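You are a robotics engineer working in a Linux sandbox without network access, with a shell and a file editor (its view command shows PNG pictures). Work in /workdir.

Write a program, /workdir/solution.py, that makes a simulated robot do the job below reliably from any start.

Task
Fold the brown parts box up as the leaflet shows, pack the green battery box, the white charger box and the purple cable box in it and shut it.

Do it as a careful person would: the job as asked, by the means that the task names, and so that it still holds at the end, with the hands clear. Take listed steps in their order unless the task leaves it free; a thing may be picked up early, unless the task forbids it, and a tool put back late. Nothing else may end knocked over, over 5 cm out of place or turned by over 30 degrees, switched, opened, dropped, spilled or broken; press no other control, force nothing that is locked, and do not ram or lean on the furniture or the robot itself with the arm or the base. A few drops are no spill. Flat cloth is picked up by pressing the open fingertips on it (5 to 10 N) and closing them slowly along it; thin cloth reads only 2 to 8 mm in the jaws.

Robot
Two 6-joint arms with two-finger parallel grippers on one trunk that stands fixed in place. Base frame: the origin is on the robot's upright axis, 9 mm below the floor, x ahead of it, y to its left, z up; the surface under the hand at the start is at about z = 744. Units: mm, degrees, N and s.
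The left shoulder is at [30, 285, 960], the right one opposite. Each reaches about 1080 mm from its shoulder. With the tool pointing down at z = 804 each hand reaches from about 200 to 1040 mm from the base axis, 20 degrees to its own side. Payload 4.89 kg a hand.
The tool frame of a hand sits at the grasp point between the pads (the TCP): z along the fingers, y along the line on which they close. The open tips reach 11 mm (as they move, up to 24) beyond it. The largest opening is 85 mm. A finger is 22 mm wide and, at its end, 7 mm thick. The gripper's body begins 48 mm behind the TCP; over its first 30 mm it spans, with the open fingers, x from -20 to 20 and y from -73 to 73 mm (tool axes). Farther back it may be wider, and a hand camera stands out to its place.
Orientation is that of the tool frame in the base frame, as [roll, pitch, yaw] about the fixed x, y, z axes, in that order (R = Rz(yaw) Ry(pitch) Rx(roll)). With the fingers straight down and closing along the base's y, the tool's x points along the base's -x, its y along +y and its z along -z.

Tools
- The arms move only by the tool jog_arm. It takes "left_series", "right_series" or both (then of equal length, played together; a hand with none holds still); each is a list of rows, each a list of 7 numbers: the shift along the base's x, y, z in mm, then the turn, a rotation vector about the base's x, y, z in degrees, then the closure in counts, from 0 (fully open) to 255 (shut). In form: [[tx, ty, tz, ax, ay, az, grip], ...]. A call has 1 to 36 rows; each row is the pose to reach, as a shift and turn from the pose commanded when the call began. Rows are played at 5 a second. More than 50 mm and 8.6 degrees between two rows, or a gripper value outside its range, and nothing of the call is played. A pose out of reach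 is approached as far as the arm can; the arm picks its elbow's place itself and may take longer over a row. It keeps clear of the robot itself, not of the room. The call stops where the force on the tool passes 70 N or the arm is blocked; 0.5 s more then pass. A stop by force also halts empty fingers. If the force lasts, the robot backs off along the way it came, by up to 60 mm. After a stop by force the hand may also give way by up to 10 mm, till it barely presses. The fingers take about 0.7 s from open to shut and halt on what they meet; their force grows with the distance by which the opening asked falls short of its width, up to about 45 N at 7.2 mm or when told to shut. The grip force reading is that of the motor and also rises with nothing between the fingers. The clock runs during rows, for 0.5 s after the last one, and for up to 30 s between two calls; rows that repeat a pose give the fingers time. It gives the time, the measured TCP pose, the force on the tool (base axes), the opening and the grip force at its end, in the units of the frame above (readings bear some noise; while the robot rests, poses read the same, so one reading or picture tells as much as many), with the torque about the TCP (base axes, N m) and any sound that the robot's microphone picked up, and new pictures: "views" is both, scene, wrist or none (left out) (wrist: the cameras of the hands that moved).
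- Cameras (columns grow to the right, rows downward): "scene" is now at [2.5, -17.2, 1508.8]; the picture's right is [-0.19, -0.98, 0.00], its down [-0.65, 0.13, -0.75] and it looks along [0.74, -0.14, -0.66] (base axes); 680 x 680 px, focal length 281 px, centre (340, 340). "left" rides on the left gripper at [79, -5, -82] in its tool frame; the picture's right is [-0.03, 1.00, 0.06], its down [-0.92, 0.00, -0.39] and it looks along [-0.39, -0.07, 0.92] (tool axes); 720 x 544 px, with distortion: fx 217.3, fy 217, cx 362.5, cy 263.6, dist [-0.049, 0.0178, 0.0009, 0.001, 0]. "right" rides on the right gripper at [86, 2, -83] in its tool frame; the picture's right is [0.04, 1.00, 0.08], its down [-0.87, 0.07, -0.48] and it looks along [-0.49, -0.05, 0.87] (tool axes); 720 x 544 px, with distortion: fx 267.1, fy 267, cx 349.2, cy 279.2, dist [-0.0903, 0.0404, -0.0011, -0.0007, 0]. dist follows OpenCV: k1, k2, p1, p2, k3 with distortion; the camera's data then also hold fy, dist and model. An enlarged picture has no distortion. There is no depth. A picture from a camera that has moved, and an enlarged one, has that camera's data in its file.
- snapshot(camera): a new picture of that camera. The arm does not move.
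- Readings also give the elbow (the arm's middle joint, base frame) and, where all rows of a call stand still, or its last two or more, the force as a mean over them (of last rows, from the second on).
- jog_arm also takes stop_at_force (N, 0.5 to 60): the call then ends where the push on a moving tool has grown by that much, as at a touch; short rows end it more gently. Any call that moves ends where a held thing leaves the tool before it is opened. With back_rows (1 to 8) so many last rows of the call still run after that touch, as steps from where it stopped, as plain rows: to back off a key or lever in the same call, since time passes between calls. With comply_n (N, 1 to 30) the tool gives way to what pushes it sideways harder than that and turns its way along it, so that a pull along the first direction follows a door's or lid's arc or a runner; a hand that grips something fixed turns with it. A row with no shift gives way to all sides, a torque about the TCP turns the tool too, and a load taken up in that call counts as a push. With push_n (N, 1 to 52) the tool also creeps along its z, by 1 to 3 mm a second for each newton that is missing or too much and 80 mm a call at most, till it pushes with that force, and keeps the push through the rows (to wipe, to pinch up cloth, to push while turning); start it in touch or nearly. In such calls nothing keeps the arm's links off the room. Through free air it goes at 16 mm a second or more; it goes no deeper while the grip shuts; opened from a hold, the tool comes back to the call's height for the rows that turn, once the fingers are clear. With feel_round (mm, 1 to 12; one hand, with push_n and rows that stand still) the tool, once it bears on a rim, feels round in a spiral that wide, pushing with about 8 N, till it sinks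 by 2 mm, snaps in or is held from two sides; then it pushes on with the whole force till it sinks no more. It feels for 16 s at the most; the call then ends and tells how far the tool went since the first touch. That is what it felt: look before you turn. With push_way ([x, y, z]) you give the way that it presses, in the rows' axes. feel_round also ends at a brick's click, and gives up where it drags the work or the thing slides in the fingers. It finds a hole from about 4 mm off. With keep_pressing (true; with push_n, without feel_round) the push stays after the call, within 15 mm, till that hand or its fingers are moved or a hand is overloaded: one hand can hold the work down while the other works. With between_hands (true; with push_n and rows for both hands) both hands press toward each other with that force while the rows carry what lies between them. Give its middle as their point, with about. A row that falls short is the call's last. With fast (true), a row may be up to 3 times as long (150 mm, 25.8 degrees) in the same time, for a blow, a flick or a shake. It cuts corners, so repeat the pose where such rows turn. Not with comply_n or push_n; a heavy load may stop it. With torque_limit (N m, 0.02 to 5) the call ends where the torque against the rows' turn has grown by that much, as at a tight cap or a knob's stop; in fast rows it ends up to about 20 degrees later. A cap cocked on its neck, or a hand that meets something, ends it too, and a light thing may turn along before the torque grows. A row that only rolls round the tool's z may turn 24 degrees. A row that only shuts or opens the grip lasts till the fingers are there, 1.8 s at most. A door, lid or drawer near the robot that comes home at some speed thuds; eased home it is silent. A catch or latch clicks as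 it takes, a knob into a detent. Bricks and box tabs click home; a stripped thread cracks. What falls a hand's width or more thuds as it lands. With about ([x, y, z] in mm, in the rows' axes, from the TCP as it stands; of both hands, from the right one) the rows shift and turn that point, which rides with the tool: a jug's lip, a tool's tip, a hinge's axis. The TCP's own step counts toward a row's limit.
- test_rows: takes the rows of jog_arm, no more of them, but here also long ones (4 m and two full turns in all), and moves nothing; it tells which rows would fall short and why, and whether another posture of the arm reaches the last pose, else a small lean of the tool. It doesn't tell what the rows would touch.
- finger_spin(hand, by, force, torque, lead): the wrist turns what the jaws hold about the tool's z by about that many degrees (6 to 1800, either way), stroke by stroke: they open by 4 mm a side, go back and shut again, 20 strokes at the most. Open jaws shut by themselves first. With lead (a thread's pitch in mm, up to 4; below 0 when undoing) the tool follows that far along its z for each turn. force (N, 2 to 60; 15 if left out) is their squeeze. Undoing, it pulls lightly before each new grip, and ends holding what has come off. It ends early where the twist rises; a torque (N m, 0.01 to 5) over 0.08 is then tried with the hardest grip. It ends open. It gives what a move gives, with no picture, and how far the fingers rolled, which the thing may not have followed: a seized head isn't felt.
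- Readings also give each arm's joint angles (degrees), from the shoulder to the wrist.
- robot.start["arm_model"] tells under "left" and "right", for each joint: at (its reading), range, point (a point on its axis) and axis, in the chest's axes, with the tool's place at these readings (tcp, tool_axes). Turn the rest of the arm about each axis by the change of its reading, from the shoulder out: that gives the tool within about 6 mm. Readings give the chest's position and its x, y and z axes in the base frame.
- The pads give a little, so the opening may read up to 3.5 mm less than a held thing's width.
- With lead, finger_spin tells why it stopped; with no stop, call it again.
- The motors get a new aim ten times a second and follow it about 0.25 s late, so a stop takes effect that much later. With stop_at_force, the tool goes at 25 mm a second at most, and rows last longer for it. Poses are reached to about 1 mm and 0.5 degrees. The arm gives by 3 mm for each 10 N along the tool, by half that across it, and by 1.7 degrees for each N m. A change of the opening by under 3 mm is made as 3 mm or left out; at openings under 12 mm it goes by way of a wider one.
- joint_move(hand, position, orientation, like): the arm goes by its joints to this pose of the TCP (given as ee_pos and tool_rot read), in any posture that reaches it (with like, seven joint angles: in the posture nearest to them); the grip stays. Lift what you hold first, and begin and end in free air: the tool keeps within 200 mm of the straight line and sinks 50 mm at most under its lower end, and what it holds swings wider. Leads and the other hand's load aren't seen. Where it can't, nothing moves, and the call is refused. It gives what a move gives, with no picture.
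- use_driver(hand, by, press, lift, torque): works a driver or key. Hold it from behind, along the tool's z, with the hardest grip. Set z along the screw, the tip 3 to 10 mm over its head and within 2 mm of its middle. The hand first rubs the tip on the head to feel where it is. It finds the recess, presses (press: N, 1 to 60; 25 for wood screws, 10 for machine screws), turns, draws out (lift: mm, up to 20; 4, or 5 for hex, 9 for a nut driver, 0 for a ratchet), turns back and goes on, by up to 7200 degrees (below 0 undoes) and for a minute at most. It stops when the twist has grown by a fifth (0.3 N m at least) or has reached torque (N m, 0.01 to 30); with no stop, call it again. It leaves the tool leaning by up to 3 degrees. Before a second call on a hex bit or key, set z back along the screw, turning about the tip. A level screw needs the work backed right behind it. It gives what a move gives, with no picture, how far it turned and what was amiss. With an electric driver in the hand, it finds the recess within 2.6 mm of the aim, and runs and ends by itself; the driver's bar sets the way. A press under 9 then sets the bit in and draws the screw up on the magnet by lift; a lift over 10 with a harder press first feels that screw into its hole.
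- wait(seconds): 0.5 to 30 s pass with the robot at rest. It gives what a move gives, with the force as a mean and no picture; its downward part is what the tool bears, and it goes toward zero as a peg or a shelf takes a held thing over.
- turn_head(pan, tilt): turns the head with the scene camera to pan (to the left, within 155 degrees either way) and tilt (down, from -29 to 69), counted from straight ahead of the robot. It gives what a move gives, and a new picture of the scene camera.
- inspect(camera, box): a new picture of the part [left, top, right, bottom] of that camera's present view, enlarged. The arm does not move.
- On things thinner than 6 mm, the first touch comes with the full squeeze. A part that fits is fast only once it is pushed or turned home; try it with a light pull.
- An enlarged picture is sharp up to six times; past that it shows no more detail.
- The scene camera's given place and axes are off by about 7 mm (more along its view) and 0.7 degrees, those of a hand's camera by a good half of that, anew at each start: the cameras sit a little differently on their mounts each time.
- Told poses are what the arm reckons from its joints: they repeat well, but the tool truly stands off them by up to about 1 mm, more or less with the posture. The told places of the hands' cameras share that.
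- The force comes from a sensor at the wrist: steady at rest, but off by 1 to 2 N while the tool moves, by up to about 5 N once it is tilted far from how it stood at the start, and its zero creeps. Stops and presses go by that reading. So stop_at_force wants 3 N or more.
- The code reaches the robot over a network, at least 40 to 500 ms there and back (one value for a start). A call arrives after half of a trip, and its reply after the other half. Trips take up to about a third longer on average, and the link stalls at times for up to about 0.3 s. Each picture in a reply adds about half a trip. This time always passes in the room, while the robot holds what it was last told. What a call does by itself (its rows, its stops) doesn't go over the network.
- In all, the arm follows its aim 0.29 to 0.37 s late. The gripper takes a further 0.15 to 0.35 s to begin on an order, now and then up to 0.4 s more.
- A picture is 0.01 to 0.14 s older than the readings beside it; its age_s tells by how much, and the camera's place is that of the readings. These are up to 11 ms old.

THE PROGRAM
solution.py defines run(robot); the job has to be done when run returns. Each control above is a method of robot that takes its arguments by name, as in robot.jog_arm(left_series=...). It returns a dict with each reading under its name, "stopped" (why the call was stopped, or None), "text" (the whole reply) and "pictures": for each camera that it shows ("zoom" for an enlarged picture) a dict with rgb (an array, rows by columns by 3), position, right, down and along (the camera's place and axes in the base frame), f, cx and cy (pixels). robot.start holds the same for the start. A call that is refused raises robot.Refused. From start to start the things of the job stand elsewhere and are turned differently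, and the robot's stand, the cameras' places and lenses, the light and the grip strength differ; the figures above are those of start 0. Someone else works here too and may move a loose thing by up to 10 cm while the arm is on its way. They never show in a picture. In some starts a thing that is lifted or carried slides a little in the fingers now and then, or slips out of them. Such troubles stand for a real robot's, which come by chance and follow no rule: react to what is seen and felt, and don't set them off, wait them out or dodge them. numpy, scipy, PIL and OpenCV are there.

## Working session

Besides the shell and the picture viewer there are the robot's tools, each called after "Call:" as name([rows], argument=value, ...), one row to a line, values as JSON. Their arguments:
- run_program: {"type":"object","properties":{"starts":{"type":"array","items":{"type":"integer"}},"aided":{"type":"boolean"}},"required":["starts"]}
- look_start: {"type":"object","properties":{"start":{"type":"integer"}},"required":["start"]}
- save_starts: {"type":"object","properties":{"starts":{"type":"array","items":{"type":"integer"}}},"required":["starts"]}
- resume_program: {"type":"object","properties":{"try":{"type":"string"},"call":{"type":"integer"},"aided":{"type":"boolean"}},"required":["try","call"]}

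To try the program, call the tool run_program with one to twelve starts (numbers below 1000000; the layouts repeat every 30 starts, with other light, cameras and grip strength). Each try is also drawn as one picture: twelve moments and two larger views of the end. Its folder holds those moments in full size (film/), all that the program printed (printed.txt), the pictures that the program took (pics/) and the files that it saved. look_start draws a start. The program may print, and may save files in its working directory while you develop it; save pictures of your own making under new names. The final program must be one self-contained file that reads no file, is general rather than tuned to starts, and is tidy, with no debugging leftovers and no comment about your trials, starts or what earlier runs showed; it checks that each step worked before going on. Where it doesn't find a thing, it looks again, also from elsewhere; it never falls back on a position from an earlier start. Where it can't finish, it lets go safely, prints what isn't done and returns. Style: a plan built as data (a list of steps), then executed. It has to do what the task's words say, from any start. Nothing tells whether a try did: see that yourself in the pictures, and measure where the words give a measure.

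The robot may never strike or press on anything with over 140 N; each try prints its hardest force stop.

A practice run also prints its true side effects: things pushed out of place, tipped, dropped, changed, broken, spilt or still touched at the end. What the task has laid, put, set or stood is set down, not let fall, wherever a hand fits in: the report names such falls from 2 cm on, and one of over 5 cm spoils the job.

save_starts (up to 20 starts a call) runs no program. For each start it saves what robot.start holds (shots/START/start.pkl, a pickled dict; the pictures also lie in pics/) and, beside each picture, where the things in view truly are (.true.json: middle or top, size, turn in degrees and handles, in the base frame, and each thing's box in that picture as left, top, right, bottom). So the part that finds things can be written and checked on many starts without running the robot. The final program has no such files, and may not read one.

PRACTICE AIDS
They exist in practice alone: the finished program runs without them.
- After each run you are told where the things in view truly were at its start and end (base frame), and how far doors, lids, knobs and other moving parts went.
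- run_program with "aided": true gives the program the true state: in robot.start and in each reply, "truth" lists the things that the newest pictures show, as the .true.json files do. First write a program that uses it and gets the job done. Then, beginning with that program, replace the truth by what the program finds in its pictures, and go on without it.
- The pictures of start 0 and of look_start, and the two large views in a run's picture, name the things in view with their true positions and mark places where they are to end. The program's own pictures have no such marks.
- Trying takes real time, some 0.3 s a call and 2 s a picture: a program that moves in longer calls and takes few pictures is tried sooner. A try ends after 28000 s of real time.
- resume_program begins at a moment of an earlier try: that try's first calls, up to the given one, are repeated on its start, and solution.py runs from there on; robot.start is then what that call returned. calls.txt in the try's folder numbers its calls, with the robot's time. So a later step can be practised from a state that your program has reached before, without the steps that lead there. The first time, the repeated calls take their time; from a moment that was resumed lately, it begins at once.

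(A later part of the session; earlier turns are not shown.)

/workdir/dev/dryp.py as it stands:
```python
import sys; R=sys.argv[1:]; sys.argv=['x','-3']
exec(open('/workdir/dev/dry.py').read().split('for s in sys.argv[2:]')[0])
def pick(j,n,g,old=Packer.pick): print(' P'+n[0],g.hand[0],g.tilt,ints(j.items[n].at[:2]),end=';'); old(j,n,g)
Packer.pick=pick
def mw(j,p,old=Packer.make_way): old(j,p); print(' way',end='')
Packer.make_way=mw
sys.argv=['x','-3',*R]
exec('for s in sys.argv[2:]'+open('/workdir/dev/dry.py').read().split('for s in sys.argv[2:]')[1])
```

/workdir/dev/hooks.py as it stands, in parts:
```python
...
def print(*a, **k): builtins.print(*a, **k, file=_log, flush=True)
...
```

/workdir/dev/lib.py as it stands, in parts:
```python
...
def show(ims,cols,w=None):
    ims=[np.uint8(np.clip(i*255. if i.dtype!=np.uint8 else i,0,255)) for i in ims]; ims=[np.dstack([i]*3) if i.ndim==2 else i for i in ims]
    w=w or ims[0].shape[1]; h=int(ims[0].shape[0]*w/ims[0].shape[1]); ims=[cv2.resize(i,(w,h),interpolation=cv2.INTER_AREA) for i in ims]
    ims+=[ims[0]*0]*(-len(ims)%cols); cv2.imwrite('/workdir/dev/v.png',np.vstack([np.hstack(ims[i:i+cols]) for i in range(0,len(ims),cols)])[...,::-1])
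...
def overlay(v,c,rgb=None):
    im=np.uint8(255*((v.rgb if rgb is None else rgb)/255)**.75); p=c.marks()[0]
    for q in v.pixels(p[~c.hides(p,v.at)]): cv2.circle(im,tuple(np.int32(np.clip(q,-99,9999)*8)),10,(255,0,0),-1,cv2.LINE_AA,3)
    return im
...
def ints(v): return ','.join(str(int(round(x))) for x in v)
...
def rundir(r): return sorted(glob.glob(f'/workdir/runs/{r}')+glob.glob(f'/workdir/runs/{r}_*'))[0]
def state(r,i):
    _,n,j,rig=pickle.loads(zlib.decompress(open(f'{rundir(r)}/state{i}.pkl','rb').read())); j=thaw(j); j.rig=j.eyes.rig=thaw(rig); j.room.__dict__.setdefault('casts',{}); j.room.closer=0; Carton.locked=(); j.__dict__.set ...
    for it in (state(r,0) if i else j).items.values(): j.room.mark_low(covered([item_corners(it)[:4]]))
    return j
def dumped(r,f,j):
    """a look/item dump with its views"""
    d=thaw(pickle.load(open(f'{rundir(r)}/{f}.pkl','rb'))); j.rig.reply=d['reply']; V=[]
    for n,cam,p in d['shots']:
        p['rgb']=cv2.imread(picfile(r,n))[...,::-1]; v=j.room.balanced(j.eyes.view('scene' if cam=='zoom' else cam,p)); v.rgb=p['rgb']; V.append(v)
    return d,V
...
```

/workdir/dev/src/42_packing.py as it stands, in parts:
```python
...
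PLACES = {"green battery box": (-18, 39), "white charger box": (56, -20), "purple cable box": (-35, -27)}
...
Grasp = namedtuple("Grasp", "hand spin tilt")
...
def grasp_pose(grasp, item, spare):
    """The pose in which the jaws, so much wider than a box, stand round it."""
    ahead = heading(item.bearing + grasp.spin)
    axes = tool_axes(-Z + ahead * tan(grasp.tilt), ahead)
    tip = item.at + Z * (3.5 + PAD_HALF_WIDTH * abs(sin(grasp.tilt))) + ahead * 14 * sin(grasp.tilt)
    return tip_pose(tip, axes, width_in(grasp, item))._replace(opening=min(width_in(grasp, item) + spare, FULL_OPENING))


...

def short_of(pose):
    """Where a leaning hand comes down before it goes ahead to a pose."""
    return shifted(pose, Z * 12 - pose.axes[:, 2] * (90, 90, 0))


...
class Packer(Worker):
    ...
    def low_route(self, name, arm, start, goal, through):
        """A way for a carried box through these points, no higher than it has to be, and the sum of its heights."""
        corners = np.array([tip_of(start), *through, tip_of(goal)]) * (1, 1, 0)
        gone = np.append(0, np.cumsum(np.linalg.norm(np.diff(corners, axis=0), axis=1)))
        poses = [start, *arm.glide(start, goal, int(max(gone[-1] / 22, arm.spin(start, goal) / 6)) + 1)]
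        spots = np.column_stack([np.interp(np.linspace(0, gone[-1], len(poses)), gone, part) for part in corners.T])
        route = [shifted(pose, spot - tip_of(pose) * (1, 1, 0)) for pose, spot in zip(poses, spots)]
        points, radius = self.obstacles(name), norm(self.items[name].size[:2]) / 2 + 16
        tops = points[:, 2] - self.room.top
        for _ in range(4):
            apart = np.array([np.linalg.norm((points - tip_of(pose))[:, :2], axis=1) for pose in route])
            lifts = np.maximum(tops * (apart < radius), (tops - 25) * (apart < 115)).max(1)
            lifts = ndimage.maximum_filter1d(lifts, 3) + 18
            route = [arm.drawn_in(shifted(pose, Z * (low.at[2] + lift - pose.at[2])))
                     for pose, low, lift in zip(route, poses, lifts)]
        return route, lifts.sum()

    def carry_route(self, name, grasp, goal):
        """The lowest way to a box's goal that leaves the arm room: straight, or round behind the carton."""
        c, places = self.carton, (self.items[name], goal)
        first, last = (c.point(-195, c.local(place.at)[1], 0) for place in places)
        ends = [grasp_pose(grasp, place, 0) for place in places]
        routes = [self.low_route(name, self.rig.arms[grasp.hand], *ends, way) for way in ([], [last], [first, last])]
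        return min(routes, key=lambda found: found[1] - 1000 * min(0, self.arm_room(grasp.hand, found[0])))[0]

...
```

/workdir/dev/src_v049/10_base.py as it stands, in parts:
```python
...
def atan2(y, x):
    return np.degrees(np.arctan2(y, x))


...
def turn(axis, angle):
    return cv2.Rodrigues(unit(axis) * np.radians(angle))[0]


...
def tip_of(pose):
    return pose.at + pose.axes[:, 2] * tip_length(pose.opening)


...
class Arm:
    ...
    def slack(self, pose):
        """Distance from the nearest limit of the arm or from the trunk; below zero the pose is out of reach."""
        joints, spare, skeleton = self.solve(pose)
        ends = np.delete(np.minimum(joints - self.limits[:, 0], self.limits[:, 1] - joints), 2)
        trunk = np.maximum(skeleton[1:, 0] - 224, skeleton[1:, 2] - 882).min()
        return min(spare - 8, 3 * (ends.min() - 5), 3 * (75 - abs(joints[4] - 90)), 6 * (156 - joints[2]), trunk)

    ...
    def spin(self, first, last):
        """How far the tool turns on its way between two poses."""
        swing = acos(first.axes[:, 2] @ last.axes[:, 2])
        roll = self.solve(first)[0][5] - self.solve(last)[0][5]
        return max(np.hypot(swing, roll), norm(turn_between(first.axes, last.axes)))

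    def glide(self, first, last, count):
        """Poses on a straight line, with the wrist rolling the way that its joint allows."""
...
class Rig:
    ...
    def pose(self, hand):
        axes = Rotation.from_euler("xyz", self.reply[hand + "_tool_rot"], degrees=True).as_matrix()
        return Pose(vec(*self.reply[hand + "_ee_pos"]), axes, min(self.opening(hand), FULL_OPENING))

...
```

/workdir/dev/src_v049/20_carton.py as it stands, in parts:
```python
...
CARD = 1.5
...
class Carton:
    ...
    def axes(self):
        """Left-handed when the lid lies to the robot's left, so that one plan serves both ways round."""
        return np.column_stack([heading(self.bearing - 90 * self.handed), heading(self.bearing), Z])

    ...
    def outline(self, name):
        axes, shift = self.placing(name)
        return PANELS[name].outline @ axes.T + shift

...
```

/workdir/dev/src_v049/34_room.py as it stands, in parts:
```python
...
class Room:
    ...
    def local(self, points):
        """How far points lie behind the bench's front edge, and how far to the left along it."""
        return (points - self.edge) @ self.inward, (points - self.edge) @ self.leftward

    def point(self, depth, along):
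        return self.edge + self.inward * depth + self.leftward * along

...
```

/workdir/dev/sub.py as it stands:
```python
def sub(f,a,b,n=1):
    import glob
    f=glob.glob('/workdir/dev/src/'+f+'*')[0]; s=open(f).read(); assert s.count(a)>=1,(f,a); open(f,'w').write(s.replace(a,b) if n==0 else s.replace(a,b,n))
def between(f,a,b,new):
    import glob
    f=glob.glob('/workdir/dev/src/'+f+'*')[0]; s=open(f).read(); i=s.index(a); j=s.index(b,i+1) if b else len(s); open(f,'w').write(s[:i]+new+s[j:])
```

Call:
run_program(starts=[153,155,138,70], aided=true)

```text
start 153: the program ran to its end; ended at 838 s after 455 calls; force stops 0; side effects: none; picture: runs/051_start153/film.png
truly, at the start (base frame, mm): brown parts box middle [826.0, -64.0, 742.0], turned -173.0 degrees; green battery box middle [844.0, 216.0, 749.0], turned -155.0 degrees; brown parts box inside top [826.0, -66.0, 743.0], turned -173.0 degrees; white charger box middle [843.0, -464.0, 754.0], turned 13.0 degrees; purple cable box middle [737.0, -468.0, 750.0], turned -109.0 degrees; brown parts box right lid wing middle [733.0, -288.0, 742.0], turned to 0.0 degrees (shut 90.0, open 0.0); brown parts box right front ear middle [688.0, 27.0, 742.0], turned to -0.0 degrees (shut 90.0, open 0.0); brown parts box inner wall middle [808.0, 97.0, 742.0], turned to -0.0 degrees (shut 90.0, open 0.0); brown parts box right back ear middle [712.0, -183.0, 742.0], turned to 0.0 degrees (shut 90.0, open 0.0); brown parts box wall top middle [811.0, 69.0, 742.0], turned to -0.0 degrees (shut 90.0, open 0.0); brown parts box front wall middle [814.0, 41.0, 742.0], turned to -0.0 degrees (shut 90.0, open 0.0); brown parts box right side middle [700.0, -79.0, 742.0], turned to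 0.0 degrees (shut 90.0, open 0.0); brown parts box lid middle [850.0, -271.0, 742.0], turned to 0.0 degrees (shut 90.0, open 0.0); brown parts box lid flap middle [861.0, -368.0, 742.0], turned to 0.0 degrees (shut 90.0, open 0.0); brown parts box back wall middle [838.0, -169.0, 742.0], turned to -0.0 degrees (shut 90.0, open 0.0); brown parts box left front ear middle [940.0, 56.0, 742.0], turned to -0.0 degrees (shut 90.0, open 0.0)
truly, at the end (base frame, mm): brown parts box wall top middle [783.0, 341.0, 794.0], turned to 89.1 degrees (shut 90.0, open 0.0); brown parts box front wall middle [782.0, 343.0, 768.0], turned to 89.5 degrees (shut 90.0, open 0.0); brown parts box lid flap middle [784.0, 335.0, 771.0], turned to 87.2 degrees (shut 90.0, open 0.0); brown parts box inner wall middle [783.0, 338.0, 769.0], turned to 90.1 degrees (shut 90.0, open 0.0); brown parts box right lid wing middle [704.0, 243.0, 773.0], turned to 90.4 degrees (shut 90.0, open 0.0); brown parts box right side middle [700.0, 244.0, 768.0], turned to 89.7 degrees (shut 90.0, open 0.0); brown parts box lid middle [800.0, 260.0, 794.0], turned to 92.6 degrees (shut 90.0, open 0.0); brown parts box right back ear middle [743.0, 174.0, 768.0], turned to 89.5 degrees (shut 90.0, open 0.0); brown parts box back wall middle [815.0, 186.0, 768.0], turned to 87.7 degrees (shut 90.0, open 0.0); brown parts box left side middle [898.0, 286.0, 768.0], turned to 89.3 degrees (shut 90.0, open 0.0)
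truly, parts that move: brown parts box right lid wing turns from 90 (shut) to 0 (open) degrees: 0 at the start, 0 to 166.8 on the way, 90.4 at the end; brown parts box right front ear turns from 90 (shut) to 0 (open) degrees: -0 at the start, -19.1 to 140.4 on the way, 89.6 at the end; brown parts box inner wall turns from 90 (shut) to 0 (open) degrees: -0 at the start, -0 to 105.6 on the way, 90.1 at the end; brown parts box right back ear turns from 90 (shut) to 0 (open) degrees: 0 at the start, -19.1 to 171.8 on the way, 89.5 at the end; brown parts box wall top turns from 90 (shut) to 0 (open) degrees: -0 at the start, -0 to 114.6 on the way, 89.1 at the end; brown parts box front wall turns from 90 (shut) to 0 (open) degrees: -0 at the start, -0 to 96.4 on the way, 89.5 at the end; brown parts box right side turns from 90 (shut) to 0 (open) degrees: 0 at the start, 0 to 146.7 on the way, 89.7 at the end; brown parts box lid turns from 90 (shut) to 0 (open) degrees: 0 at the start, -2 to 92.6 on the way, 92.6 at the end

start 155: the program ran to its end; ended at 753 s after 404 calls; force stops 0; side effects: none; picture: runs/051_start155/film.png
truly, at the start (base frame, mm): brown parts box middle [796.0, 9.0, 741.0], turned -165.0 degrees; green battery box middle [746.0, 343.0, 749.0], turned -22.0 degrees; brown parts box inside top [796.0, 8.0, 742.0], turned -165.0 degrees; white charger box middle [1094.0, -364.0, 752.0], turned 103.0 degrees; purple cable box middle [882.0, -463.0, 750.0], turned -119.0 degrees; brown parts box right front ear middle [646.0, 79.0, 741.0], turned to -0.0 degrees (shut 90.0, open 0.0); brown parts box inner wall middle [754.0, 165.0, 741.0], turned to -0.0 degrees (shut 90.0, open 0.0); brown parts box right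 lid wing middle [737.0, -226.0, 741.0], turned to 0.0 degrees (shut 90.0, open 0.0); brown parts box wall top middle [762.0, 138.0, 741.0], turned to -0.0 degrees (shut 90.0, open 0.0); brown parts box front wall middle [769.0, 111.0, 741.0], turned to -0.0 degrees (shut 90.0, open 0.0); brown parts box right side middle [673.0, -24.0, 741.0], turned to 0.0 degrees (shut 90.0, open 0.0); brown parts box right back ear middle [701.0, -125.0, 741.0], turned to 0.0 degrees (shut 90.0, open 0.0); brown parts box lid flap middle [875.0, -287.0, 741.0], turned to 0.0 degrees (shut 90.0, open 0.0); brown parts box lid middle [850.0, -192.0, 741.0], turned to 0.0 degrees (shut 90.0, open 0.0); brown parts box left front ear middle [891.0, 144.0, 741.0], turned to -0.0 degrees (shut 90.0, open 0.0)
truly, at the end (base frame, mm): brown parts box wall top middle [775.0, 168.0, 793.0], turned to 88.4 degrees (shut 90.0, open 0.0); brown parts box front wall middle [775.0, 170.0, 767.0], turned to 89.5 degrees (shut 90.0, open 0.0); brown parts box inner wall middle [775.0, 165.0, 768.0], turned to 90.8 degrees (shut 90.0, open 0.0); brown parts box lid flap middle [776.0, 162.0, 768.0], turned to 86.6 degrees (shut 90.0, open 0.0); brown parts box right lid wing middle [690.0, 75.0, 771.0], turned to 89.9 degrees (shut 90.0, open 0.0); brown parts box right side middle [686.0, 76.0, 767.0], turned to 89.6 degrees (shut 90.0, open 0.0); brown parts box right back ear middle [726.0, 4.0, 767.0], turned to 89.5 degrees (shut 90.0, open 0.0); brown parts box lid middle [787.0, 86.0, 792.0], turned to 93.3 degrees (shut 90.0, open 0.0); brown parts box back wall middle [799.0, 12.0, 767.0], turned to 87.8 degrees (shut 90.0, open 0.0); brown parts box left side middle [887.0, 106.0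, 767.0], turned to 89.4 degrees (shut 90.0, open 0.0)
truly, parts that move: brown parts box right front ear turns from 90 (shut) to 0 (open) degrees: -0 at the start, -18.4 to 140.6 on the way, 89.6 at the end; brown parts box inner wall turns from 90 (shut) to 0 (open) degrees: -0 at the start, -0 to 95.8 on the way, 90.8 at the end; brown parts box right lid wing turns from 90 (shut) to 0 (open) degrees: 0 at the start, 0 to 167 on the way, 89.9 at the end; brown parts box wall top turns from 90 (shut) to 0 (open) degrees: -0 at the start, -0 to 114.1 on the way, 88.4 at the end; brown parts box front wall turns from 90 (shut) to 0 (open) degrees: -0 at the start, -0 to 95.1 on the way, 89.5 at the end; brown parts box right side turns from 90 (shut) to 0 (open) degrees: 0 at the start, 0 to 146.4 on the way, 89.6 at the end; brown parts box right back ear turns from 90 (shut) to 0 (open) degrees: 0 at the start, -18.3 to 170.9 on the way, 89.5 at the end; brown parts box lid flap turns from 90 (shut) to 0 (open) degrees: 0 at the start, 0 to 97.8 on the way, 86.6 at the end

start 138: the program ran to its end; ended at 781 s after 434 calls; force stops 0; side effects: none; picture: runs/051_start138/film.png
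truly, at the start (base frame, mm): brown parts box middle [767.0, -169.0, 730.0], turned 167.0 degrees; green battery box middle [673.0, 109.0, 737.0], turned -141.0 degrees; brown parts box inside top [766.0, -170.0, 731.0], turned 167.0 degrees; white charger box middle [887.0, -478.0, 742.0], turned 179.0 degrees; purple cable box middle [828.0, -594.0, 739.0], turned -44.0 degrees; brown parts box right front ear middle [667.0, -37.0, 730.0], turned to -0.0 degrees (shut 90.0, open 0.0); brown parts box lid flap middle [698.0, -467.0, 730.0], turned to 0.0 degrees (shut 90.0, open 0.0); brown parts box right lid wing middle [605.0, -348.0, 730.0], turned to 0.0 degrees (shut 90.0, open 0.0); brown parts box lid middle [720.0, -371.0, 730.0], turned to 0.0 degrees (shut 90.0, open 0.0); brown parts box right side middle [643.0, -140.0, 730.0], turned to 0.0 degrees (shut 90.0, open 0.0); brown parts box inner wall middle [803.0, -11.0, 730.0], turned to -0.0 degrees (shut 90.0, open 0.0); brown parts box wall top middle [797.0, -38.0, 730.0], turned to -0.0 degrees (shut 90.0, open 0.0); brown parts box left lid wing middle [834.0, -401.0, 730.0], turned to 0.0 degrees (shut 90.0, open 0.0); brown parts box front wall middle [790.0, -66.0, 730.0], turned to -0.0 degrees (shut 90.0, open 0.0); brown parts box back wall middle [743.0, -272.0, 730.0], turned to -0.0 degrees (shut 90.0, open 0.0); brown parts box right back ear middle [620.0, -243.0, 730.0], turned to 0.0 degrees (shut 90.0, open 0.0)
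truly, at the end (base frame, mm): brown parts box wall top middle [725.0, 361.0, 783.0], turned to 89.4 degrees (shut 90.0, open 0.0); brown parts box front wall middle [725.0, 363.0, 757.0], turned to 89.5 degrees (shut 90.0, open 0.0); brown parts box inner wall middle [725.0, 358.0, 757.0], turned to 89.9 degrees (shut 90.0, open 0.0); brown parts box lid flap middle [725.0, 355.0, 758.0], turned to 86.6 degrees (shut 90.0, open 0.0); brown parts box right lid wing middle [630.0, 278.0, 761.0], turned to 89.5 degrees (shut 90.0, open 0.0); brown parts box right side middle [626.0, 280.0, 757.0], turned to 89.4 degrees (shut 90.0, open 0.0); brown parts box right back ear middle [656.0, 204.0, 757.0], turned to 89.5 degrees (shut 90.0, open 0.0); brown parts box lid middle [727.0, 278.0, 781.0], turned to 93.3 degrees (shut 90.0, open 0.0); brown parts box back wall middle [730.0, 203.0, 757.0], turned to 87.8 degrees (shut 90.0, open 0.0); brown parts box left side middle [829.0, 287.0, 757.0], turned to 89.4 degrees (shut 90.0, open 0.0)
truly, parts that move: brown parts box right front ear turns from 90 (shut) to 0 (open) degrees: -0 at the start, -19.1 to 141 on the way, 89.6 at the end; brown parts box lid flap turns from 90 (shut) to 0 (open) degrees: 0 at the start, 0 to 96.5 on the way, 86.6 at the end; brown parts box right lid wing turns from 90 (shut) to 0 (open) degrees: 0 at the start, 0 to 168.1 on the way, 89.5 at the end; brown parts box lid turns from 90 (shut) to 0 (open) degrees: 0 at the start, -2 to 93.3 on the way, 93.3 at the end; brown parts box right side turns from 90 (shut) to 0 (open) degrees: 0 at the start, 0 to 146.7 on the way, 89.4 at the end; brown parts box inner wall turns from 90 (shut) to 0 (open) degrees: -0 at the start, -0 to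 106.3 on the way, 89.9 at the end; brown parts box wall top turns from 90 (shut) to 0 (open) degrees: -0 at the start, -0 to 115 on the way, 89.4 at the end; brown parts box left lid wing turns from 90 (shut) to 0 (open) degrees: 0 at the start, 0 to 170.6 on the way, 90.4 at the end

start 70: the program ran to its end; ended at 814 s after 482 calls; force stops 0; side effects: none; picture: runs/051_start70/film.png
truly, at the start (base frame, mm): brown parts box middle [764.0, -187.0, 743.0], turned 158.0 degrees; green battery box middle [570.0, -600.0, 751.0], turned 152.0 degrees; brown parts box inside top [763.0, -189.0, 744.0], turned 158.0 degrees; white charger box middle [985.0, -471.0, 755.0], turned 129.0 degrees; purple cable box middle [812.0, 205.0, 750.0], turned 9.0 degrees; brown parts box right lid wing middle [575.0, -339.0, 743.0], turned to 0.0 degrees (shut 90.0, open 0.0); brown parts box right front ear middle [686.0, -41.0, 743.0], turned to -0.0 degrees (shut 90.0, open 0.0); brown parts box lid flap middle [648.0, -471.0, 743.0], turned to 0.0 degrees (shut 90.0, open 0.0); brown parts box right side middle [646.0, -140.0, 743.0], turned to 0.0 degrees (shut 90.0, open 0.0); brown parts box right back ear middle [607.0, -237.0, 743.0], turned to 0.0 degrees (shut 90.0, open 0.0); brown parts box lid middle [685.0, -380.0, 743.0], turned to 0.0 degrees (shut 90.0, open 0.0); brown parts box inner wall middle [825.0, -37.0, 743.0], turned to -0.0 degrees (shut 90.0, open 0.0); brown parts box wall top middle [814.0, -63.0, 743.0], turned to -0.0 degrees (shut 90.0, open 0.0); brown parts box front wall middle [804.0, -90.0, 743.0], turned to -0.0 degrees (shut 90.0, open 0.0); brown parts box back wall middle [724.0, -285.0, 743.0],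 turned to -0.0 degrees (shut 90.0, open 0.0)
truly, at the end (base frame, mm): brown parts box wall top middle [731.0, 327.0, 795.0], turned to 90.1 degrees (shut 90.0, open 0.0); brown parts box front wall middle [731.0, 329.0, 769.0], turned to 89.5 degrees (shut 90.0, open 0.0); brown parts box inner wall middle [731.0, 324.0, 769.0], turned to 89.1 degrees (shut 90.0, open 0.0); brown parts box lid flap middle [731.0, 321.0, 767.0], turned to 85.6 degrees (shut 90.0, open 0.0); brown parts box right side middle [629.0, 251.0, 769.0], turned to 89.5 degrees (shut 90.0, open 0.0); brown parts box right lid wing middle [633.0, 248.0, 772.0], turned to 89.3 degrees (shut 90.0, open 0.0); brown parts box right back ear middle [656.0, 173.0, 769.0], turned to 89.6 degrees (shut 90.0, open 0.0); brown parts box lid middle [730.0, 244.0, 792.0], turned to 94.3 degrees (shut 90.0, open 0.0); brown parts box back wall middle [729.0, 169.0, 769.0], turned to 87.8 degrees (shut 90.0, open 0.0); brown parts box left side middle [832.0, 248.0, 769.0], turned to 89.5 degrees (shut 90.0, open 0.0)
truly, parts that move: brown parts box right lid wing turns from 90 (shut) to 0 (open) degrees: 0 at the start, 0 to 170 on the way, 89.3 at the end; brown parts box right front ear turns from 90 (shut) to 0 (open) degrees: -0 at the start, -18.4 to 140.7 on the way, 89.6 at the end; brown parts box lid flap turns from 90 (shut) to 0 (open) degrees: 0 at the start, 0 to 99.7 on the way, 85.6 at the end; brown parts box right side turns from 90 (shut) to 0 (open) degrees: 0 at the start, 0 to 146.5 on the way, 89.5 at the end; brown parts box right back ear turns from 90 (shut) to 0 (open) degrees: 0 at the start, -18.4 to 170.5 on the way, 89.6 at the end; brown parts box lid turns from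 90 (shut) to 0 (open) degrees: 0 at the start, -2 to 94.3 on the way, 94.3 at the end; brown parts box inner wall turns from 90 (shut) to 0 (open) degrees: -0 at the start, -0 to 105.3 on the way, 89.1 at the end; brown parts box wall top turns from 90 (shut) to 0 (open) degrees: -0 at the start, -0 to 115.3 on the way, 90.1 at the end
```

```bash
cd /workdir/dev && cp -r src src_v051; for s in 153 155 138 70; do echo == $s; cat ../runs/051_start$s/printed.txt | head -8 | cut -c1-150; done; cat logs; tail -32 ../runs/051_start153/log.txt | cut -c1-190
```

```text
== 153
== 155
== 138
== 70
#!/usr/bin/env python3
"""logs RUN [all]: what is unusual in the logs of all starts of a run"""
import sys,glob,re
USUAL={'fs':[12,77,73,90],'ns':[77,73,90],'nfe':[73,90,84,95],'ffe':[72,90,84,95],'wt':[57,48,80,89],'iw':[92,97],'fw':[46,89],'nbe':[90,83],'fbe':[90,83],'bw':[28,25,88],'floor':[25,0],'fwg':[50,90],'flap':[50,87],'nwg':[91,83],'lid':[93]}
for d in sorted(glob.glob(f'/workdir/runs/{sys.argv[1]}*')):
    out=[]; step=''
    for l in open(d+'/log.txt'):
        l=' '.join(l.split()); m=re.match(r'\[(\d+) \w+ (\d+) t\d+\] ?(.*)',l)
        if m:
            step=f'[{m[1]}#{m[2]}] '
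            if m[1]=='1': out.append(m[3])
            continue
        if len(sys.argv)<3:
            if l.startswith('look'):
                l=re.sub(r' (\w+)=(-?\d+)(?![\d!])',lambda k:'' if any(abs(int(k[2])-u)<5 for u in USUAL.get(k[1],[])) else k[0],l)
                l=re.sub(r' mv (\S+)',lambda k:'' if max(abs(int(x)) for x in k[1].split(','))<10 else k[0],l)
                if len(l.split())==3 and int(l.split()[2][1:])>=65: continue
            if l.endswith('click, click') or ('left the tool' in l and step.startswith('[11#')): continue
            if l.startswith('pick'): l=' '.join(l.split()[1:7]+l.split()[8:])
        out.append(step+l[:150]); step=''
    print('==',d.split('/')[-1],'|'.join(out))
[17 fold_far_wing 259 t478] 
  look 263 a97 mv -3,4,0
  look 275 a98 flap=50
[18 lift 275 t502] 
  look 284 a99 nwg=92
[19 lift 284 t524] 
  look 289 a96 mv 3,-2,0
  look 298 a94 mv 1,-4,1 floor=0 bw=30
[20 rock_back 298 t552] 
  pick 307 green  left 0 0 w47.8 ask42.2 got47.1 17.9N
[21 pack 319 t584] 
  pick 328 white  right 90 0 w55.5 ask49.9 got54.5 11.6N
  look 333 a95 err -2,1,0 flap=50!58
[22 pack 341 t622] 
  pick 350 purple right 0 24 w40.7 ask38.2 got40.7 3.7N
  look 355 a77 mv 8,-110,9 err 1,3,-1 bw=21!28
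pack the purple cable box: the carton has been moved
  look 367 a72 fwg=94!88
  pick 377 purple right 180 0 w41.0 ask35.4 got40.5 14.4N
  pick 396 purple left 0 -12 w41.4 ask35.8 got40.5 11.5N
  look 400 a93 err 3,1,0
  look 409 a91 mv -3,-4,0
[23 pack 409 t752] 
  item 416 green  moved 0,118
  item 416 white  NONE
  item 423 white  NONE
  item 428 white  err 0,5,0,-6,0
  item 428 white  moved -14,110
[24 check_contents 433 t778] 
  look 455 a88 mv 1,-12,1 bw=88 lid=93 flap=87
[25 shut 455 t837] 
The carton is folded, packed and shut.
```

View /workdir/runs/051_start153/film.png

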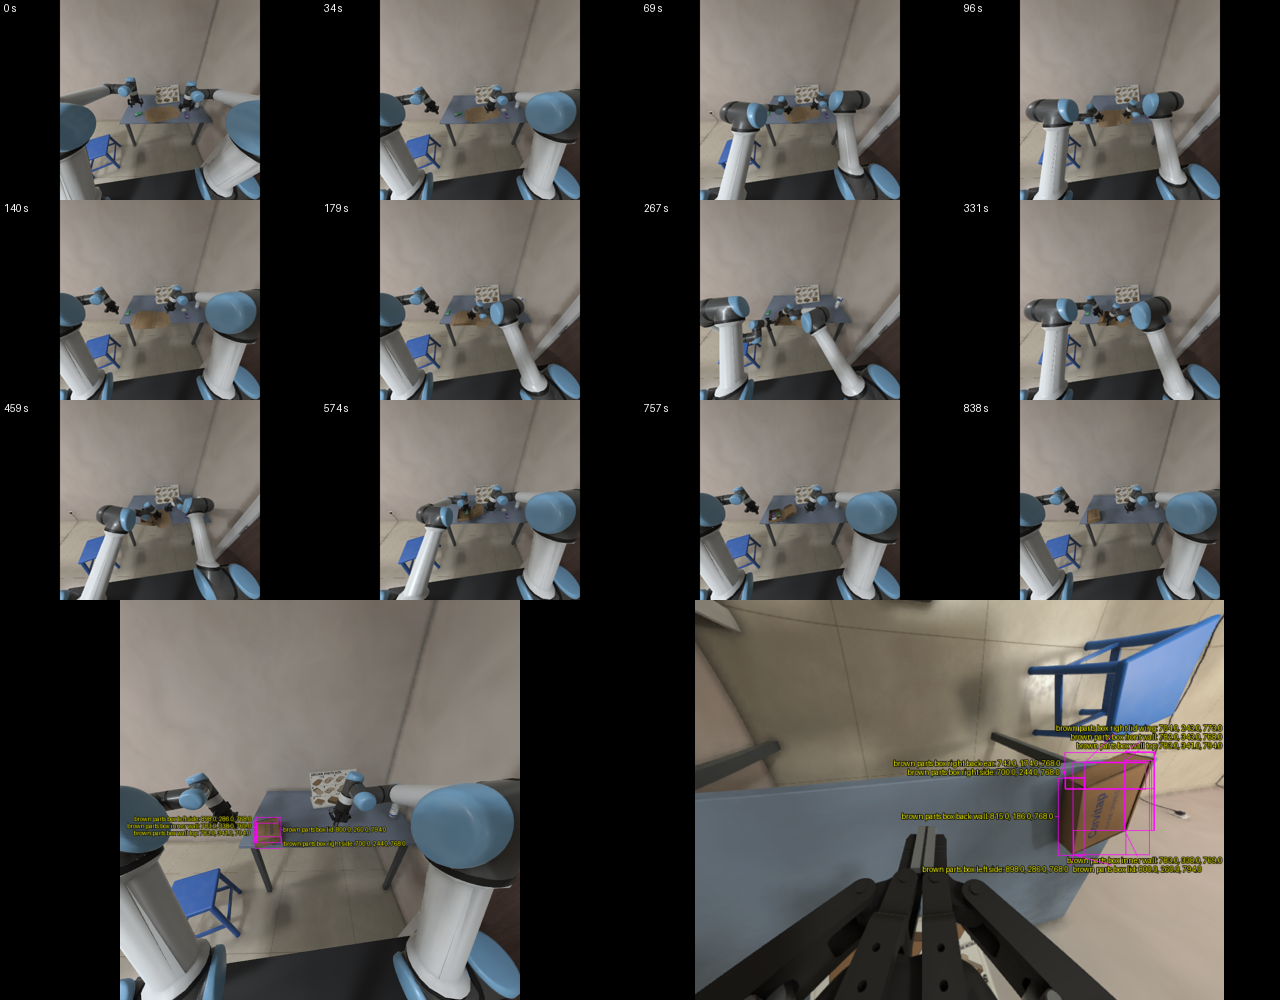

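```bash
cd /workdir/dev && cat > /tmp/d.py <<'E'
exec(open('/workdir/dev/lib.py').read())
r='051_start153'; j=state(r,22)
d,V=dumped(r,'look355',j)
show([np.uint8(255*(v.rgb/255)**.7) for v in V],3,480)
name='purple cable box'; it=j.items[name]; c=j.carton; g=Grasp('right',0,24)
print(d['reply']['right_ee_pos'],d['reply']['right_tool_rot'],d['reply']['right_grip_width'],d['reply']['right_finger_force'])
for more in (0,180):
    goal=it._replace(at=c.point(*PLACES[name],CARD),bearing=c.bearing-90*c.handed+more)
    if j.rig.arms['right'].slack(grasp_pose(g,goal,9))>0:
        R=j.carry_route(name,g,goal); print([ints(c.local(tip_of(p))) for p in R][8:])
print({n:ints(c.local(c.outline(n)).max(0)) for n in ('flap','far wing','near wing','lid')})
E
python3 /tmp/d.py; sed -n 350,357p ../runs/051_start153/calls.txt; ./logs 051 | tr '|' '\n' | grep -a "pick\|==\|:" | cut -c1-90
```

```text
[842.8, 157.0, 843.5] [-179.7, -23.9, 0.9] 40.7 4.3
['54,423,25', '50,401,25', '45,380,143', '41,358,143', '36,337,168', '32,316,168', '27,294,168', '23,273,169', '18,251,169', '14,230,169', '9,209,169', '5,187,169', '0,166,144', '-5,144,144', '-9,123,128', '-14,101,118', '-18,80,108', '-23,59,102', '-27,37,86', '-32,16,80', '-36,-6,80', '-41,-27,81']
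{'flap': '94,265,144', 'far wing': '-96,254,129', 'near wing': '98,254,129', 'lid': '97,258,100'}
350 638.9 s jog_arm
351 647.1 s jog_arm
352 648.3 s jog_arm
353 648.5 s inspect
354 648.9 s snapshot
355 649.2 s snapshot
356 658.7 s jog_arm
357 664.4 s jog_arm
== 051_start138 spot 655,233 -93 from 767,-169 257 aside ['green']
[12#224] STOP 230 stopped in row 11 (left hand): the force on the tool changed by as much 
STOP 388 stopped in row 2 (left hand): the held thing left the tool; the commanded pose i
== 051_start153 spot 740,101 -95 from 827,-64 277 aside ['green']
pack the purple cable box: the carton has been moved
== 051_start155 spot 718,40 -86 from 796,8 285 aside []
== 051_start70 spot 655,206 -97 from 763,-188 248 aside ['purpl']
[12#228] STOP 234 stopped in row 11 (left hand): the force on the tool changed by as much 
STOP 330 stopped in row 7 (right hand): the held thing left the tool; the commanded pose
pack the green battery box: it slipped out of the fingers
STOP 351 stopped in row 11 (right hand): the held thing left the tool; the commanded pose
pack the green battery box: it slipped out of the fingers
[21#384] pack the white charger box: the jaws did not meet the white charger box
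```

View /workdir/dev/v.png

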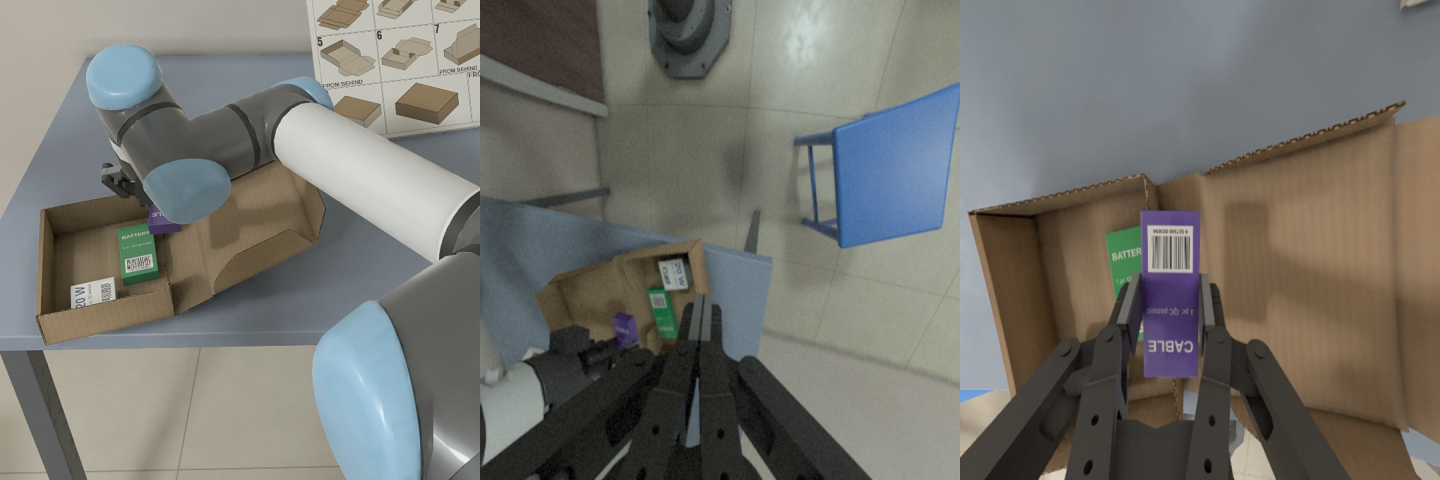

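```bash
cd /workdir/dev && ls ../runs/051_start153/ | grep -a "34[0-9]"; sed -n 338,350p ../runs/051_start153/calls.txt | tr '\n' ';'; cat > /tmp/d.py <<'E'
exec(open('/workdir/dev/lib.py').read())
r='051_start153'; j=state(r,22)
f=sorted(glob.glob(rundir(r)+'/item34*p.pkl'))[-1].split('/')[-1][:-4]
d,V=dumped(r,f,j); ims=[overlay(V[0],j.carton)]
d,V=dumped(r,'look344',j); ims.append(overlay(V[0],j.carton))
show(ims,2,600)
E
python3 /tmp/d.py; sed -n 175,320p src/10_base.py
```

```text
item347p.pkl
look341.pkl
look344.pkl
338 622.0 s jog_arm;339 622.3 s inspect;340 622.6 s snapshot;341 623.0 s snapshot;342 624.8 s inspect;343 625.1 s snapshot;344 625.5 s snapshot;345 630.0 s jog_arm;346 632.9 s jog_arm;347 633.1 s snapshot;348 634.8 s jog_arm;349 637.0 s jog_arm;350 638.9 s jog_arm;        span = np.hypot(out, up)
        elbow = acos((span ** 2 - self.upper ** 2 - self.fore ** 2) / (2 * self.upper * self.fore))
        lift = atan2(out, up) - atan2(self.fore * sin(elbow), self.upper + self.fore * cos(elbow))
        joints = vec(-bearing, lift, elbow, lift + elbow + atan2(knuckle[2], knuckle @ ahead),
                     acos(-z @ side), atan2(x @ cross(z, knuckle), -x @ knuckle))
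        bend = self.shoulder + self.upper * (ahead * sin(lift) + Z * cos(lift))
        skeleton = np.array([bend, root + side * self.offset, root, centre]) * self.mirror
        return joints, self.upper + self.fore - span, skeleton

    def balls(self, pose):
        """Balls that cover the hand and the arm."""
        bend, end, root, centre = self.solve(pose)[2]
        inward, knuckle = root - end, centre - root
        links = [(centre, centre - 25 * pose.axes[:, 2], 46, 2), (centre + 0.2 * knuckle, root - 0.25 * knuckle, 46, 5),
                 (root, end - 0.15 * inward, 47, 4), (end, bend, 48, 8),
                 (bend + 0.15 * inward, bend + 1.25 * inward, 70, 4), (bend + inward, self.base + inward, 62, 7)]
        return np.vstack([hand_balls(pose)] + [np.linspace([*a, r], [*b, r], n) for a, b, r, n in links])

    def slack(self, pose):
        """Distance from the nearest limit of the arm or from the trunk; below zero the pose is out of reach."""
        joints, spare, skeleton = self.solve(pose)
        ends = np.delete(np.minimum(joints - self.limits[:, 0], self.limits[:, 1] - joints), 2)
        trunk = np.maximum(skeleton[1:, 0] - 224, skeleton[1:, 2] - 882).min()
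        return min(spare - 8, 3 * (ends.min() - 5), 3 * (75 - abs(joints[4] - 90)), 6 * (156 - joints[2]), trunk)

    def drawn_in(self, pose):
        """The pose, moved toward the shoulder if it is beyond the stretched arm."""
        while self.solve(pose)[1] < 9:
            pose = shifted(pose, 3 * unit((self.base - pose.at) * (1, 1, 0)))
        return pose

    def spin(self, first, last):
        """How far the tool turns on its way between two poses."""
        swing = acos(first.axes[:, 2] @ last.axes[:, 2])
        roll = self.solve(first)[0][5] - self.solve(last)[0][5]
        return max(np.hypot(swing, roll), norm(turn_between(first.axes, last.axes)))

    def glide(self, first, last, count):
        """Poses on a straight line, with the wrist rolling the way that its joint allows."""
        rolls = self.solve(first)[0][5], self.solve(last)[0][5]
        poses = []
        for share in np.linspace(0, 1, count + 1)[1:]:
            at = first.at + (last.at - first.at) * share
            z = unit(first.axes[:, 2] * (1 - share) + last.axes[:, 2] * share)
            knuckle = self.wrist(at, z)[3]
            roll = rolls[0] + (rolls[1] - rolls[0]) * share
            x = (cross(z * self.mirror, knuckle) * sin(roll) - knuckle * cos(roll)) * self.mirror
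            poses.append(Pose(at, tool_axes(z, x), last.opening))
        return poses


class Slipped(Trouble):
    """What a hand carried has left it."""


class Rig:
    """Moves the hands through absolute poses and keeps the newest readings."""

    def __init__(self, robot):
        self.robot = robot
        self.reply = robot.start
        self.arms = {hand: Arm(hand, robot.start) for hand in HANDS}
        self.aim = {hand: self.pose(hand) for hand in HANDS}
        self.carrying, self.clicks, self.knocks, self.way_back = None, 0, 0, {}

    def note(self, reply):
        self.reply = reply
        self.clicks += str(reply.get("heard")).count("click")
        self.knocks += "leant on" in reply["text"]

    def pose(self, hand):
        axes = Rotation.from_euler("xyz", self.reply[hand + "_tool_rot"], degrees=True).as_matrix()
        return Pose(vec(*self.reply[hand + "_ee_pos"]), axes, min(self.opening(hand), FULL_OPENING))

    def opening(self, hand):
        return float(self.reply[hand + "_grip_width"])

    def force(self, hand):
        return vec(*self.reply.get(hand + "_mean force", self.reply[hand + "_ft_force"]))

    def rest(self, seconds=0.5):
        self.note(self.robot.wait(seconds=seconds))

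    def rows(self, hand, poses, step):
        """The poses, filled in so that no row is longer than step or turns too far."""
        rows, last = [], self.aim[hand]
        for pose in poses:
            spin = turn_between(last.axes, pose.axes)
            count = int(np.ceil(max(norm(pose.at - last.at) / step, norm(spin) / 8, 1e-3)))
            for share in np.arange(1, count + 1) / count:
                rows.append(Pose(last.at + (pose.at - last.at) * share,
                                 turn(spin, norm(spin) * share) @ last.axes, pose.opening))
            last = pose
        return rows

    def play(self, paths, step=45.0, **options):
        """Runs the hands along their paths; true if a touch that was asked for ended the move."""
        rows = {hand: self.rows(hand, poses, step) for hand, poses in paths.items()}
        count = max(map(len, rows.values()))
        rows = {hand: [self.aim[hand], *r, *r[-1:] * (count - len(r))] for hand, r in rows.items()}
        self.way_back = {}
        for first in range(0, count, 36):
            parts, series = {hand: r[first:first + 37] for hand, r in rows.items()}, {}
            for hand, (origin, *part) in parts.items():
                series[hand + "_series"] = [
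                    [*(p.at - origin.at).tolist(), *turn_between(origin.axes, p.axes).tolist(),
                     int(round(255 * (1 - p.opening / FULL_OPENING)))] for p in part]
            self.note(self.robot.jog_arm(**series, **options))
            why = self.reply["stopped"] or ("out of reach" if "out of reach" in self.reply["text"] else "")
            for hand, part in parts.items():
                self.aim[hand] = self.pose(hand)._replace(opening=part[-1].opening) if why else part[-1]
            if not why:
                continue
            done = first + min(np.argmin([norm(pose.at - self.aim[hand].at) for pose in part])
                               for hand, part in parts.items())
            self.way_back = {hand: r[done::-1][:7] for hand, r in rows.items()}
            if "stop_at_force" in options and "force" in why:
                return True
            if "left the tool" not in why:
                raise Trouble(f"a move of the {' and '.join(rows)} hand fell short: {why}")
            if self.carrying in rows:
                raise Slipped("it slipped out of the fingers")
            return self.play({hand: r[max(done, 1):] for hand, r in rows.items()}, step, **options)
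        return False

    def back_off(self):
        """Goes back a little the way that a stopped move came."""
        if self.way_back:
            self.play(self.way_back, 20)

    def move(self, hand, poses, step=45.0, **options):
        return self.play({hand: poses}, step, **options)

    def settle(self, hand):
        """In free air the aim is where the hand stands, even after a stop has shifted it."""
        pose = self.pose(hand)
        if norm(pose.at - self.aim[hand].at) > 2.5 or norm(turn_between(pose.axes, self.aim[hand].axes)) > 1.5:
            self.rest()
            self.aim[hand] = self.pose(hand)._replace(opening=self.aim[hand].opening)

    def route(self, hand, goal, height):
        """Up until all of the hand is above a height, across, and down to the goal."""
        arm = self.arms[hand]
        up, over = (arm.drawn_in(shifted(pose, Z * max(0, height - (hand_balls(pose) @ (0, 0, 1, -1)).min())))
                    for pose in (self.aim[hand], goal))
        return [up, *arm.glide(up, over, int(max(norm(over.at - up.at) / 44, arm.spin(up, over) / 7)) + 1), goal]
```

View /workdir/dev/v.png

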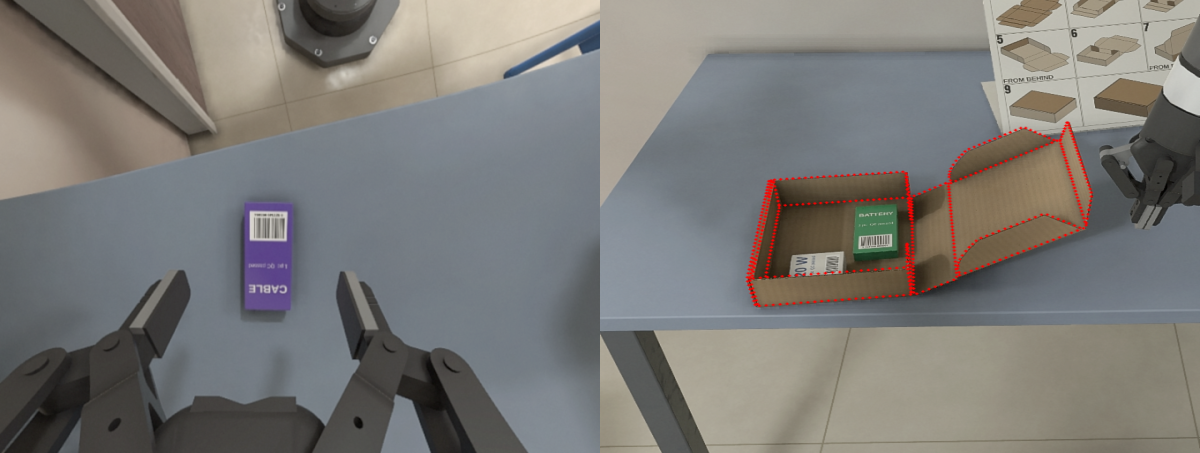

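```bash
cd /workdir/dev && cat > /tmp/e.py <<'E'
exec(open('/workdir/dev/sub.py').read())
sub('42','''        poses = [start, *arm.glide(start, goal, int(max(gone[-1] / 22, arm.spin(start, goal) / 6)) + 1)]
''','''        poses = [start, *arm.glide(start, goal, int(max(gone[-1] / 22, arm.spin(start, goal) / 6)) + 1)]
        poses = [kept_level(pose, start) for pose in poses]
''')
sub('42','''def short_of(pose):''','''def kept_level(pose, start):
    """The pose, turned against the start only about the upright, so that a carried box stays level."""
    return pose._replace(axes=turn(Z, atan2(*pose.axes[1::-1, 1]) - atan2(*start.axes[1::-1, 1])) @ start.axes)


def short_of(pose):''')
E
python3 /tmp/e.py; for s in 70 138; do sed -n '/^\[20/,$p' ../runs/051_start$s/log.txt | cut -c1-130; done; cat ../runs/0[3-5]*/log.txt | grep -a -A1 "^  pick" | grep -av "^--" | awk '/^  pick/{if(p)print p,"ok"; p=$NF; next} /left the tool/{print p,"SLIP"; p=""; next} {print p,"ok"; p=""}' | sed 's/N//' | awk '{b=int($1/4)*4; n[b]++; if($2=="SLIP")s[b]++} END{for(b in n)print b,n[b],s[b]+0}' | sort -n
```

```text
[20 rock_back 320 t545] 
  pick 329 green  right 180 12 w48.2 ask42.6 got47.9 22.6N
   STOP 330 stopped in row 7 (right hand): the held thing left the tool; the commanded pose 
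pack the green battery box: it slipped out of the fingers
  item 345 white  NONE
  pick 350 green  right 180 12 w47.8 ask45.3 got47.9 18.4N
   STOP 351 stopped in row 11 (right hand): the held thing left the tool; the commanded pose
pack the green battery box: it slipped out of the fingers
  item 366 white  NONE
  pick 371 green  right 360 12 w47.9 ask45.4 got47.9 18.2N
[21 pack 384 t644] 
pack the white charger box: the jaws did not meet the white charger box
  item 409 white  moved -29,-69
  pick 415 white  right 180 0 w49.2 ask43.6 got47.9 15.9N
  look 428 a92 mv 0,-3,-1
[22 pack 428 t713] 
  pick 438 purple right 0 24 w40.8 ask35.2 got40.0 19.8N
  look 451 a89 mv 0,-3,0
[23 pack 451 t756] 
[24 check_contents 460 t756] 
  look 482 a85 mv 0,-7,1 err 0,2,0 bw=88 lid=94 flap=86!91
[25 shut 482 t814] 
The carton is folded, packed and shut.
[20 rock_back 316 t558] 
  item 322 green  err -1,-1,1,-3,-1
  pick 325 green  right 0 -24 w46.5 ask44.0 got46.8 17.8N
[21 pack 338 t596] 
  pick 347 white  right 270 12 w49.0 ask43.4 got47.7 13.3N
[22 pack 360 t639] 
  pick 370 purple right 0 0 w35.8 ask30.2 got34.7 14.4N
   STOP 388 stopped in row 2 (left hand): the held thing left the tool; the commanded pose i
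  pick 390 purple left 0 0 w36.1 ask30.5 got34.7 14.1N
  look 403 a95 mv -2,-4,1
[23 pack 403 t719] 
[24 check_contents 412 t719] 
  look 434 a91 mv 1,-8,0 err 0,2,0 bw=88 lid=93 flap=87
[25 shut 434 t780] 
The carton is folded, packed and shut.
0 4 0
4 15 0
8 10 0
12 36 2
16 98 4
20 26 3
24 1 0
```

```bash
cd /workdir/dev; (python3 dryp.py 051_start138 051_start70 051_start155 051_start153 039_start121 032_start41 031_start36 031_start43 031_start46 031_start53 032_start34 032_start38 032_start39 033_start49 > /tmp/o1 & python3 dryp.py 032_start44 033_start45 033_start51 033_start52 033_start54 033_start59 033_start60 039_start86 039_start132 039_start140 039_start145 050_start148 050_start182 047_start156 > /tmp/o2; wait); cat /tmp/o1 /tmp/o2 | grep -v '^$' | sed 's/_start/:/; s/ [0-9]*,-\?[0-9]*;/;/g' | cut -c1-200
```

```text
 051:138  spot 655,233 g Pg r 0; Pg r -12; Pw r -12; way Pp r 0; way Pp l 0;
 051:70  spot 655,206 p Pp r 36; Pg r 12; Pw r -12; way Pp r 0; way Pp l 0;
 051:155  spot 718,40  Pg l 0; Pw r -36; Pw r 0; Pp r 12;
 051:153  spot 740,101 g Pg l 0; Pg l 0; Pw r 0; way Pp r 24;
 039:121  spot 700,-1 g Pg l 0; Pg l 0; <lean 54,104,-42,236,40,46 > Sw Pw r 0; <lean 57,144,-184,154,23,24 > Sp Pp r 0;
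 032:41  spot 680,2 gp Pg r 0; Pp l -24; Pg r 0; <lean 45,180,-180,0,25,31 > Sw Pw r 0; Pp l 0;
 031:36  spot 675,53 g Pg r 12; Pg r 0; Pw r 0; Pp r 0;
 031:43  spot 673,-59 p Pp l 0; Pg r 0; Pw r 0; Pp l 0;
 031:46  spot 641,-46 p Pp l 0; Pg r 0; Pw r 12; Pp l 0;
 031:53  spot 628,51 g Pg l 0; Pg l 0; Pw r -12; Pp r 0;
 032:34  spot 696,44 g Pg l 0; Pg l 0; Pw r 0; Pp r 0;
 032:38  spot 730,68 g Pg l 0; Pg l 0; Pw r 0; Pp r 12;
 032:39  spot 659,86 g Pg l 0; Pg l 0; Pw r -12; Pp r 0;
 033:49  spot 669,106  Pg l 0; Pw r -12; Pp r -12;
 032:44  spot 681,59  Pg r 0; Pw r 0; Pp l 0;
 033:45  spot 698,50 p Pp l 0; Pg r 0; Pw r 12; Pp l 0;
 033:51  spot 675,-71 g Pg l 0; Pg l 0; Pw r -12; Pp r 24; Pp r 0;
 033:52  spot 658,64  Pg r 0; Pw l 0; Pp r -12;
 033:54  spot 657,56 g Pg l 0; Pg l 0; Pw r 0; Pp r 0;
 033:59  spot 645,68 pw Pw r 0; Pp l 0; Pg r 0; Pw r 0; Pp l 0; [23] F room -5
 033:60  spot 665,61 pw Pw l 0; Pp r 0; Pg r 0; Pw l 0; Pp r 0;
 039:86  spot 55,-97 gw Pw l 0; Pg l -12;  spot 55,-217   spot 80,-37   spot 55,143 pw Pw l 0; Pp l 0; Pg l 0; Pw l 0; Pp l 0;
 039:132  spot 638,79  Pg r 0; Pw l 0; Pp r 0;
 039:140  spot 643,50 g Pg l 0; Pg l 0; Pw r 0; Pp r 0;
 039:145  spot 672,152 pw Pw r 0; Pp l 0; Pg r 0; Pw r 0; Pp l 0;
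 050:148  spot 625,48 g Pg l 0; Pg l 0; Pw r -12; Pp r 0;
 050:182  spot 683,207 p Pp l 0; <lean 54,152,-120,208,1,63 > Sg way Pg r 0; Pg r -12; Pw r -12; Pp l 0;
 047:156  spot 677,55 g Pg r 12; Pg r 0; Pw r 0; Pp r 0;
```

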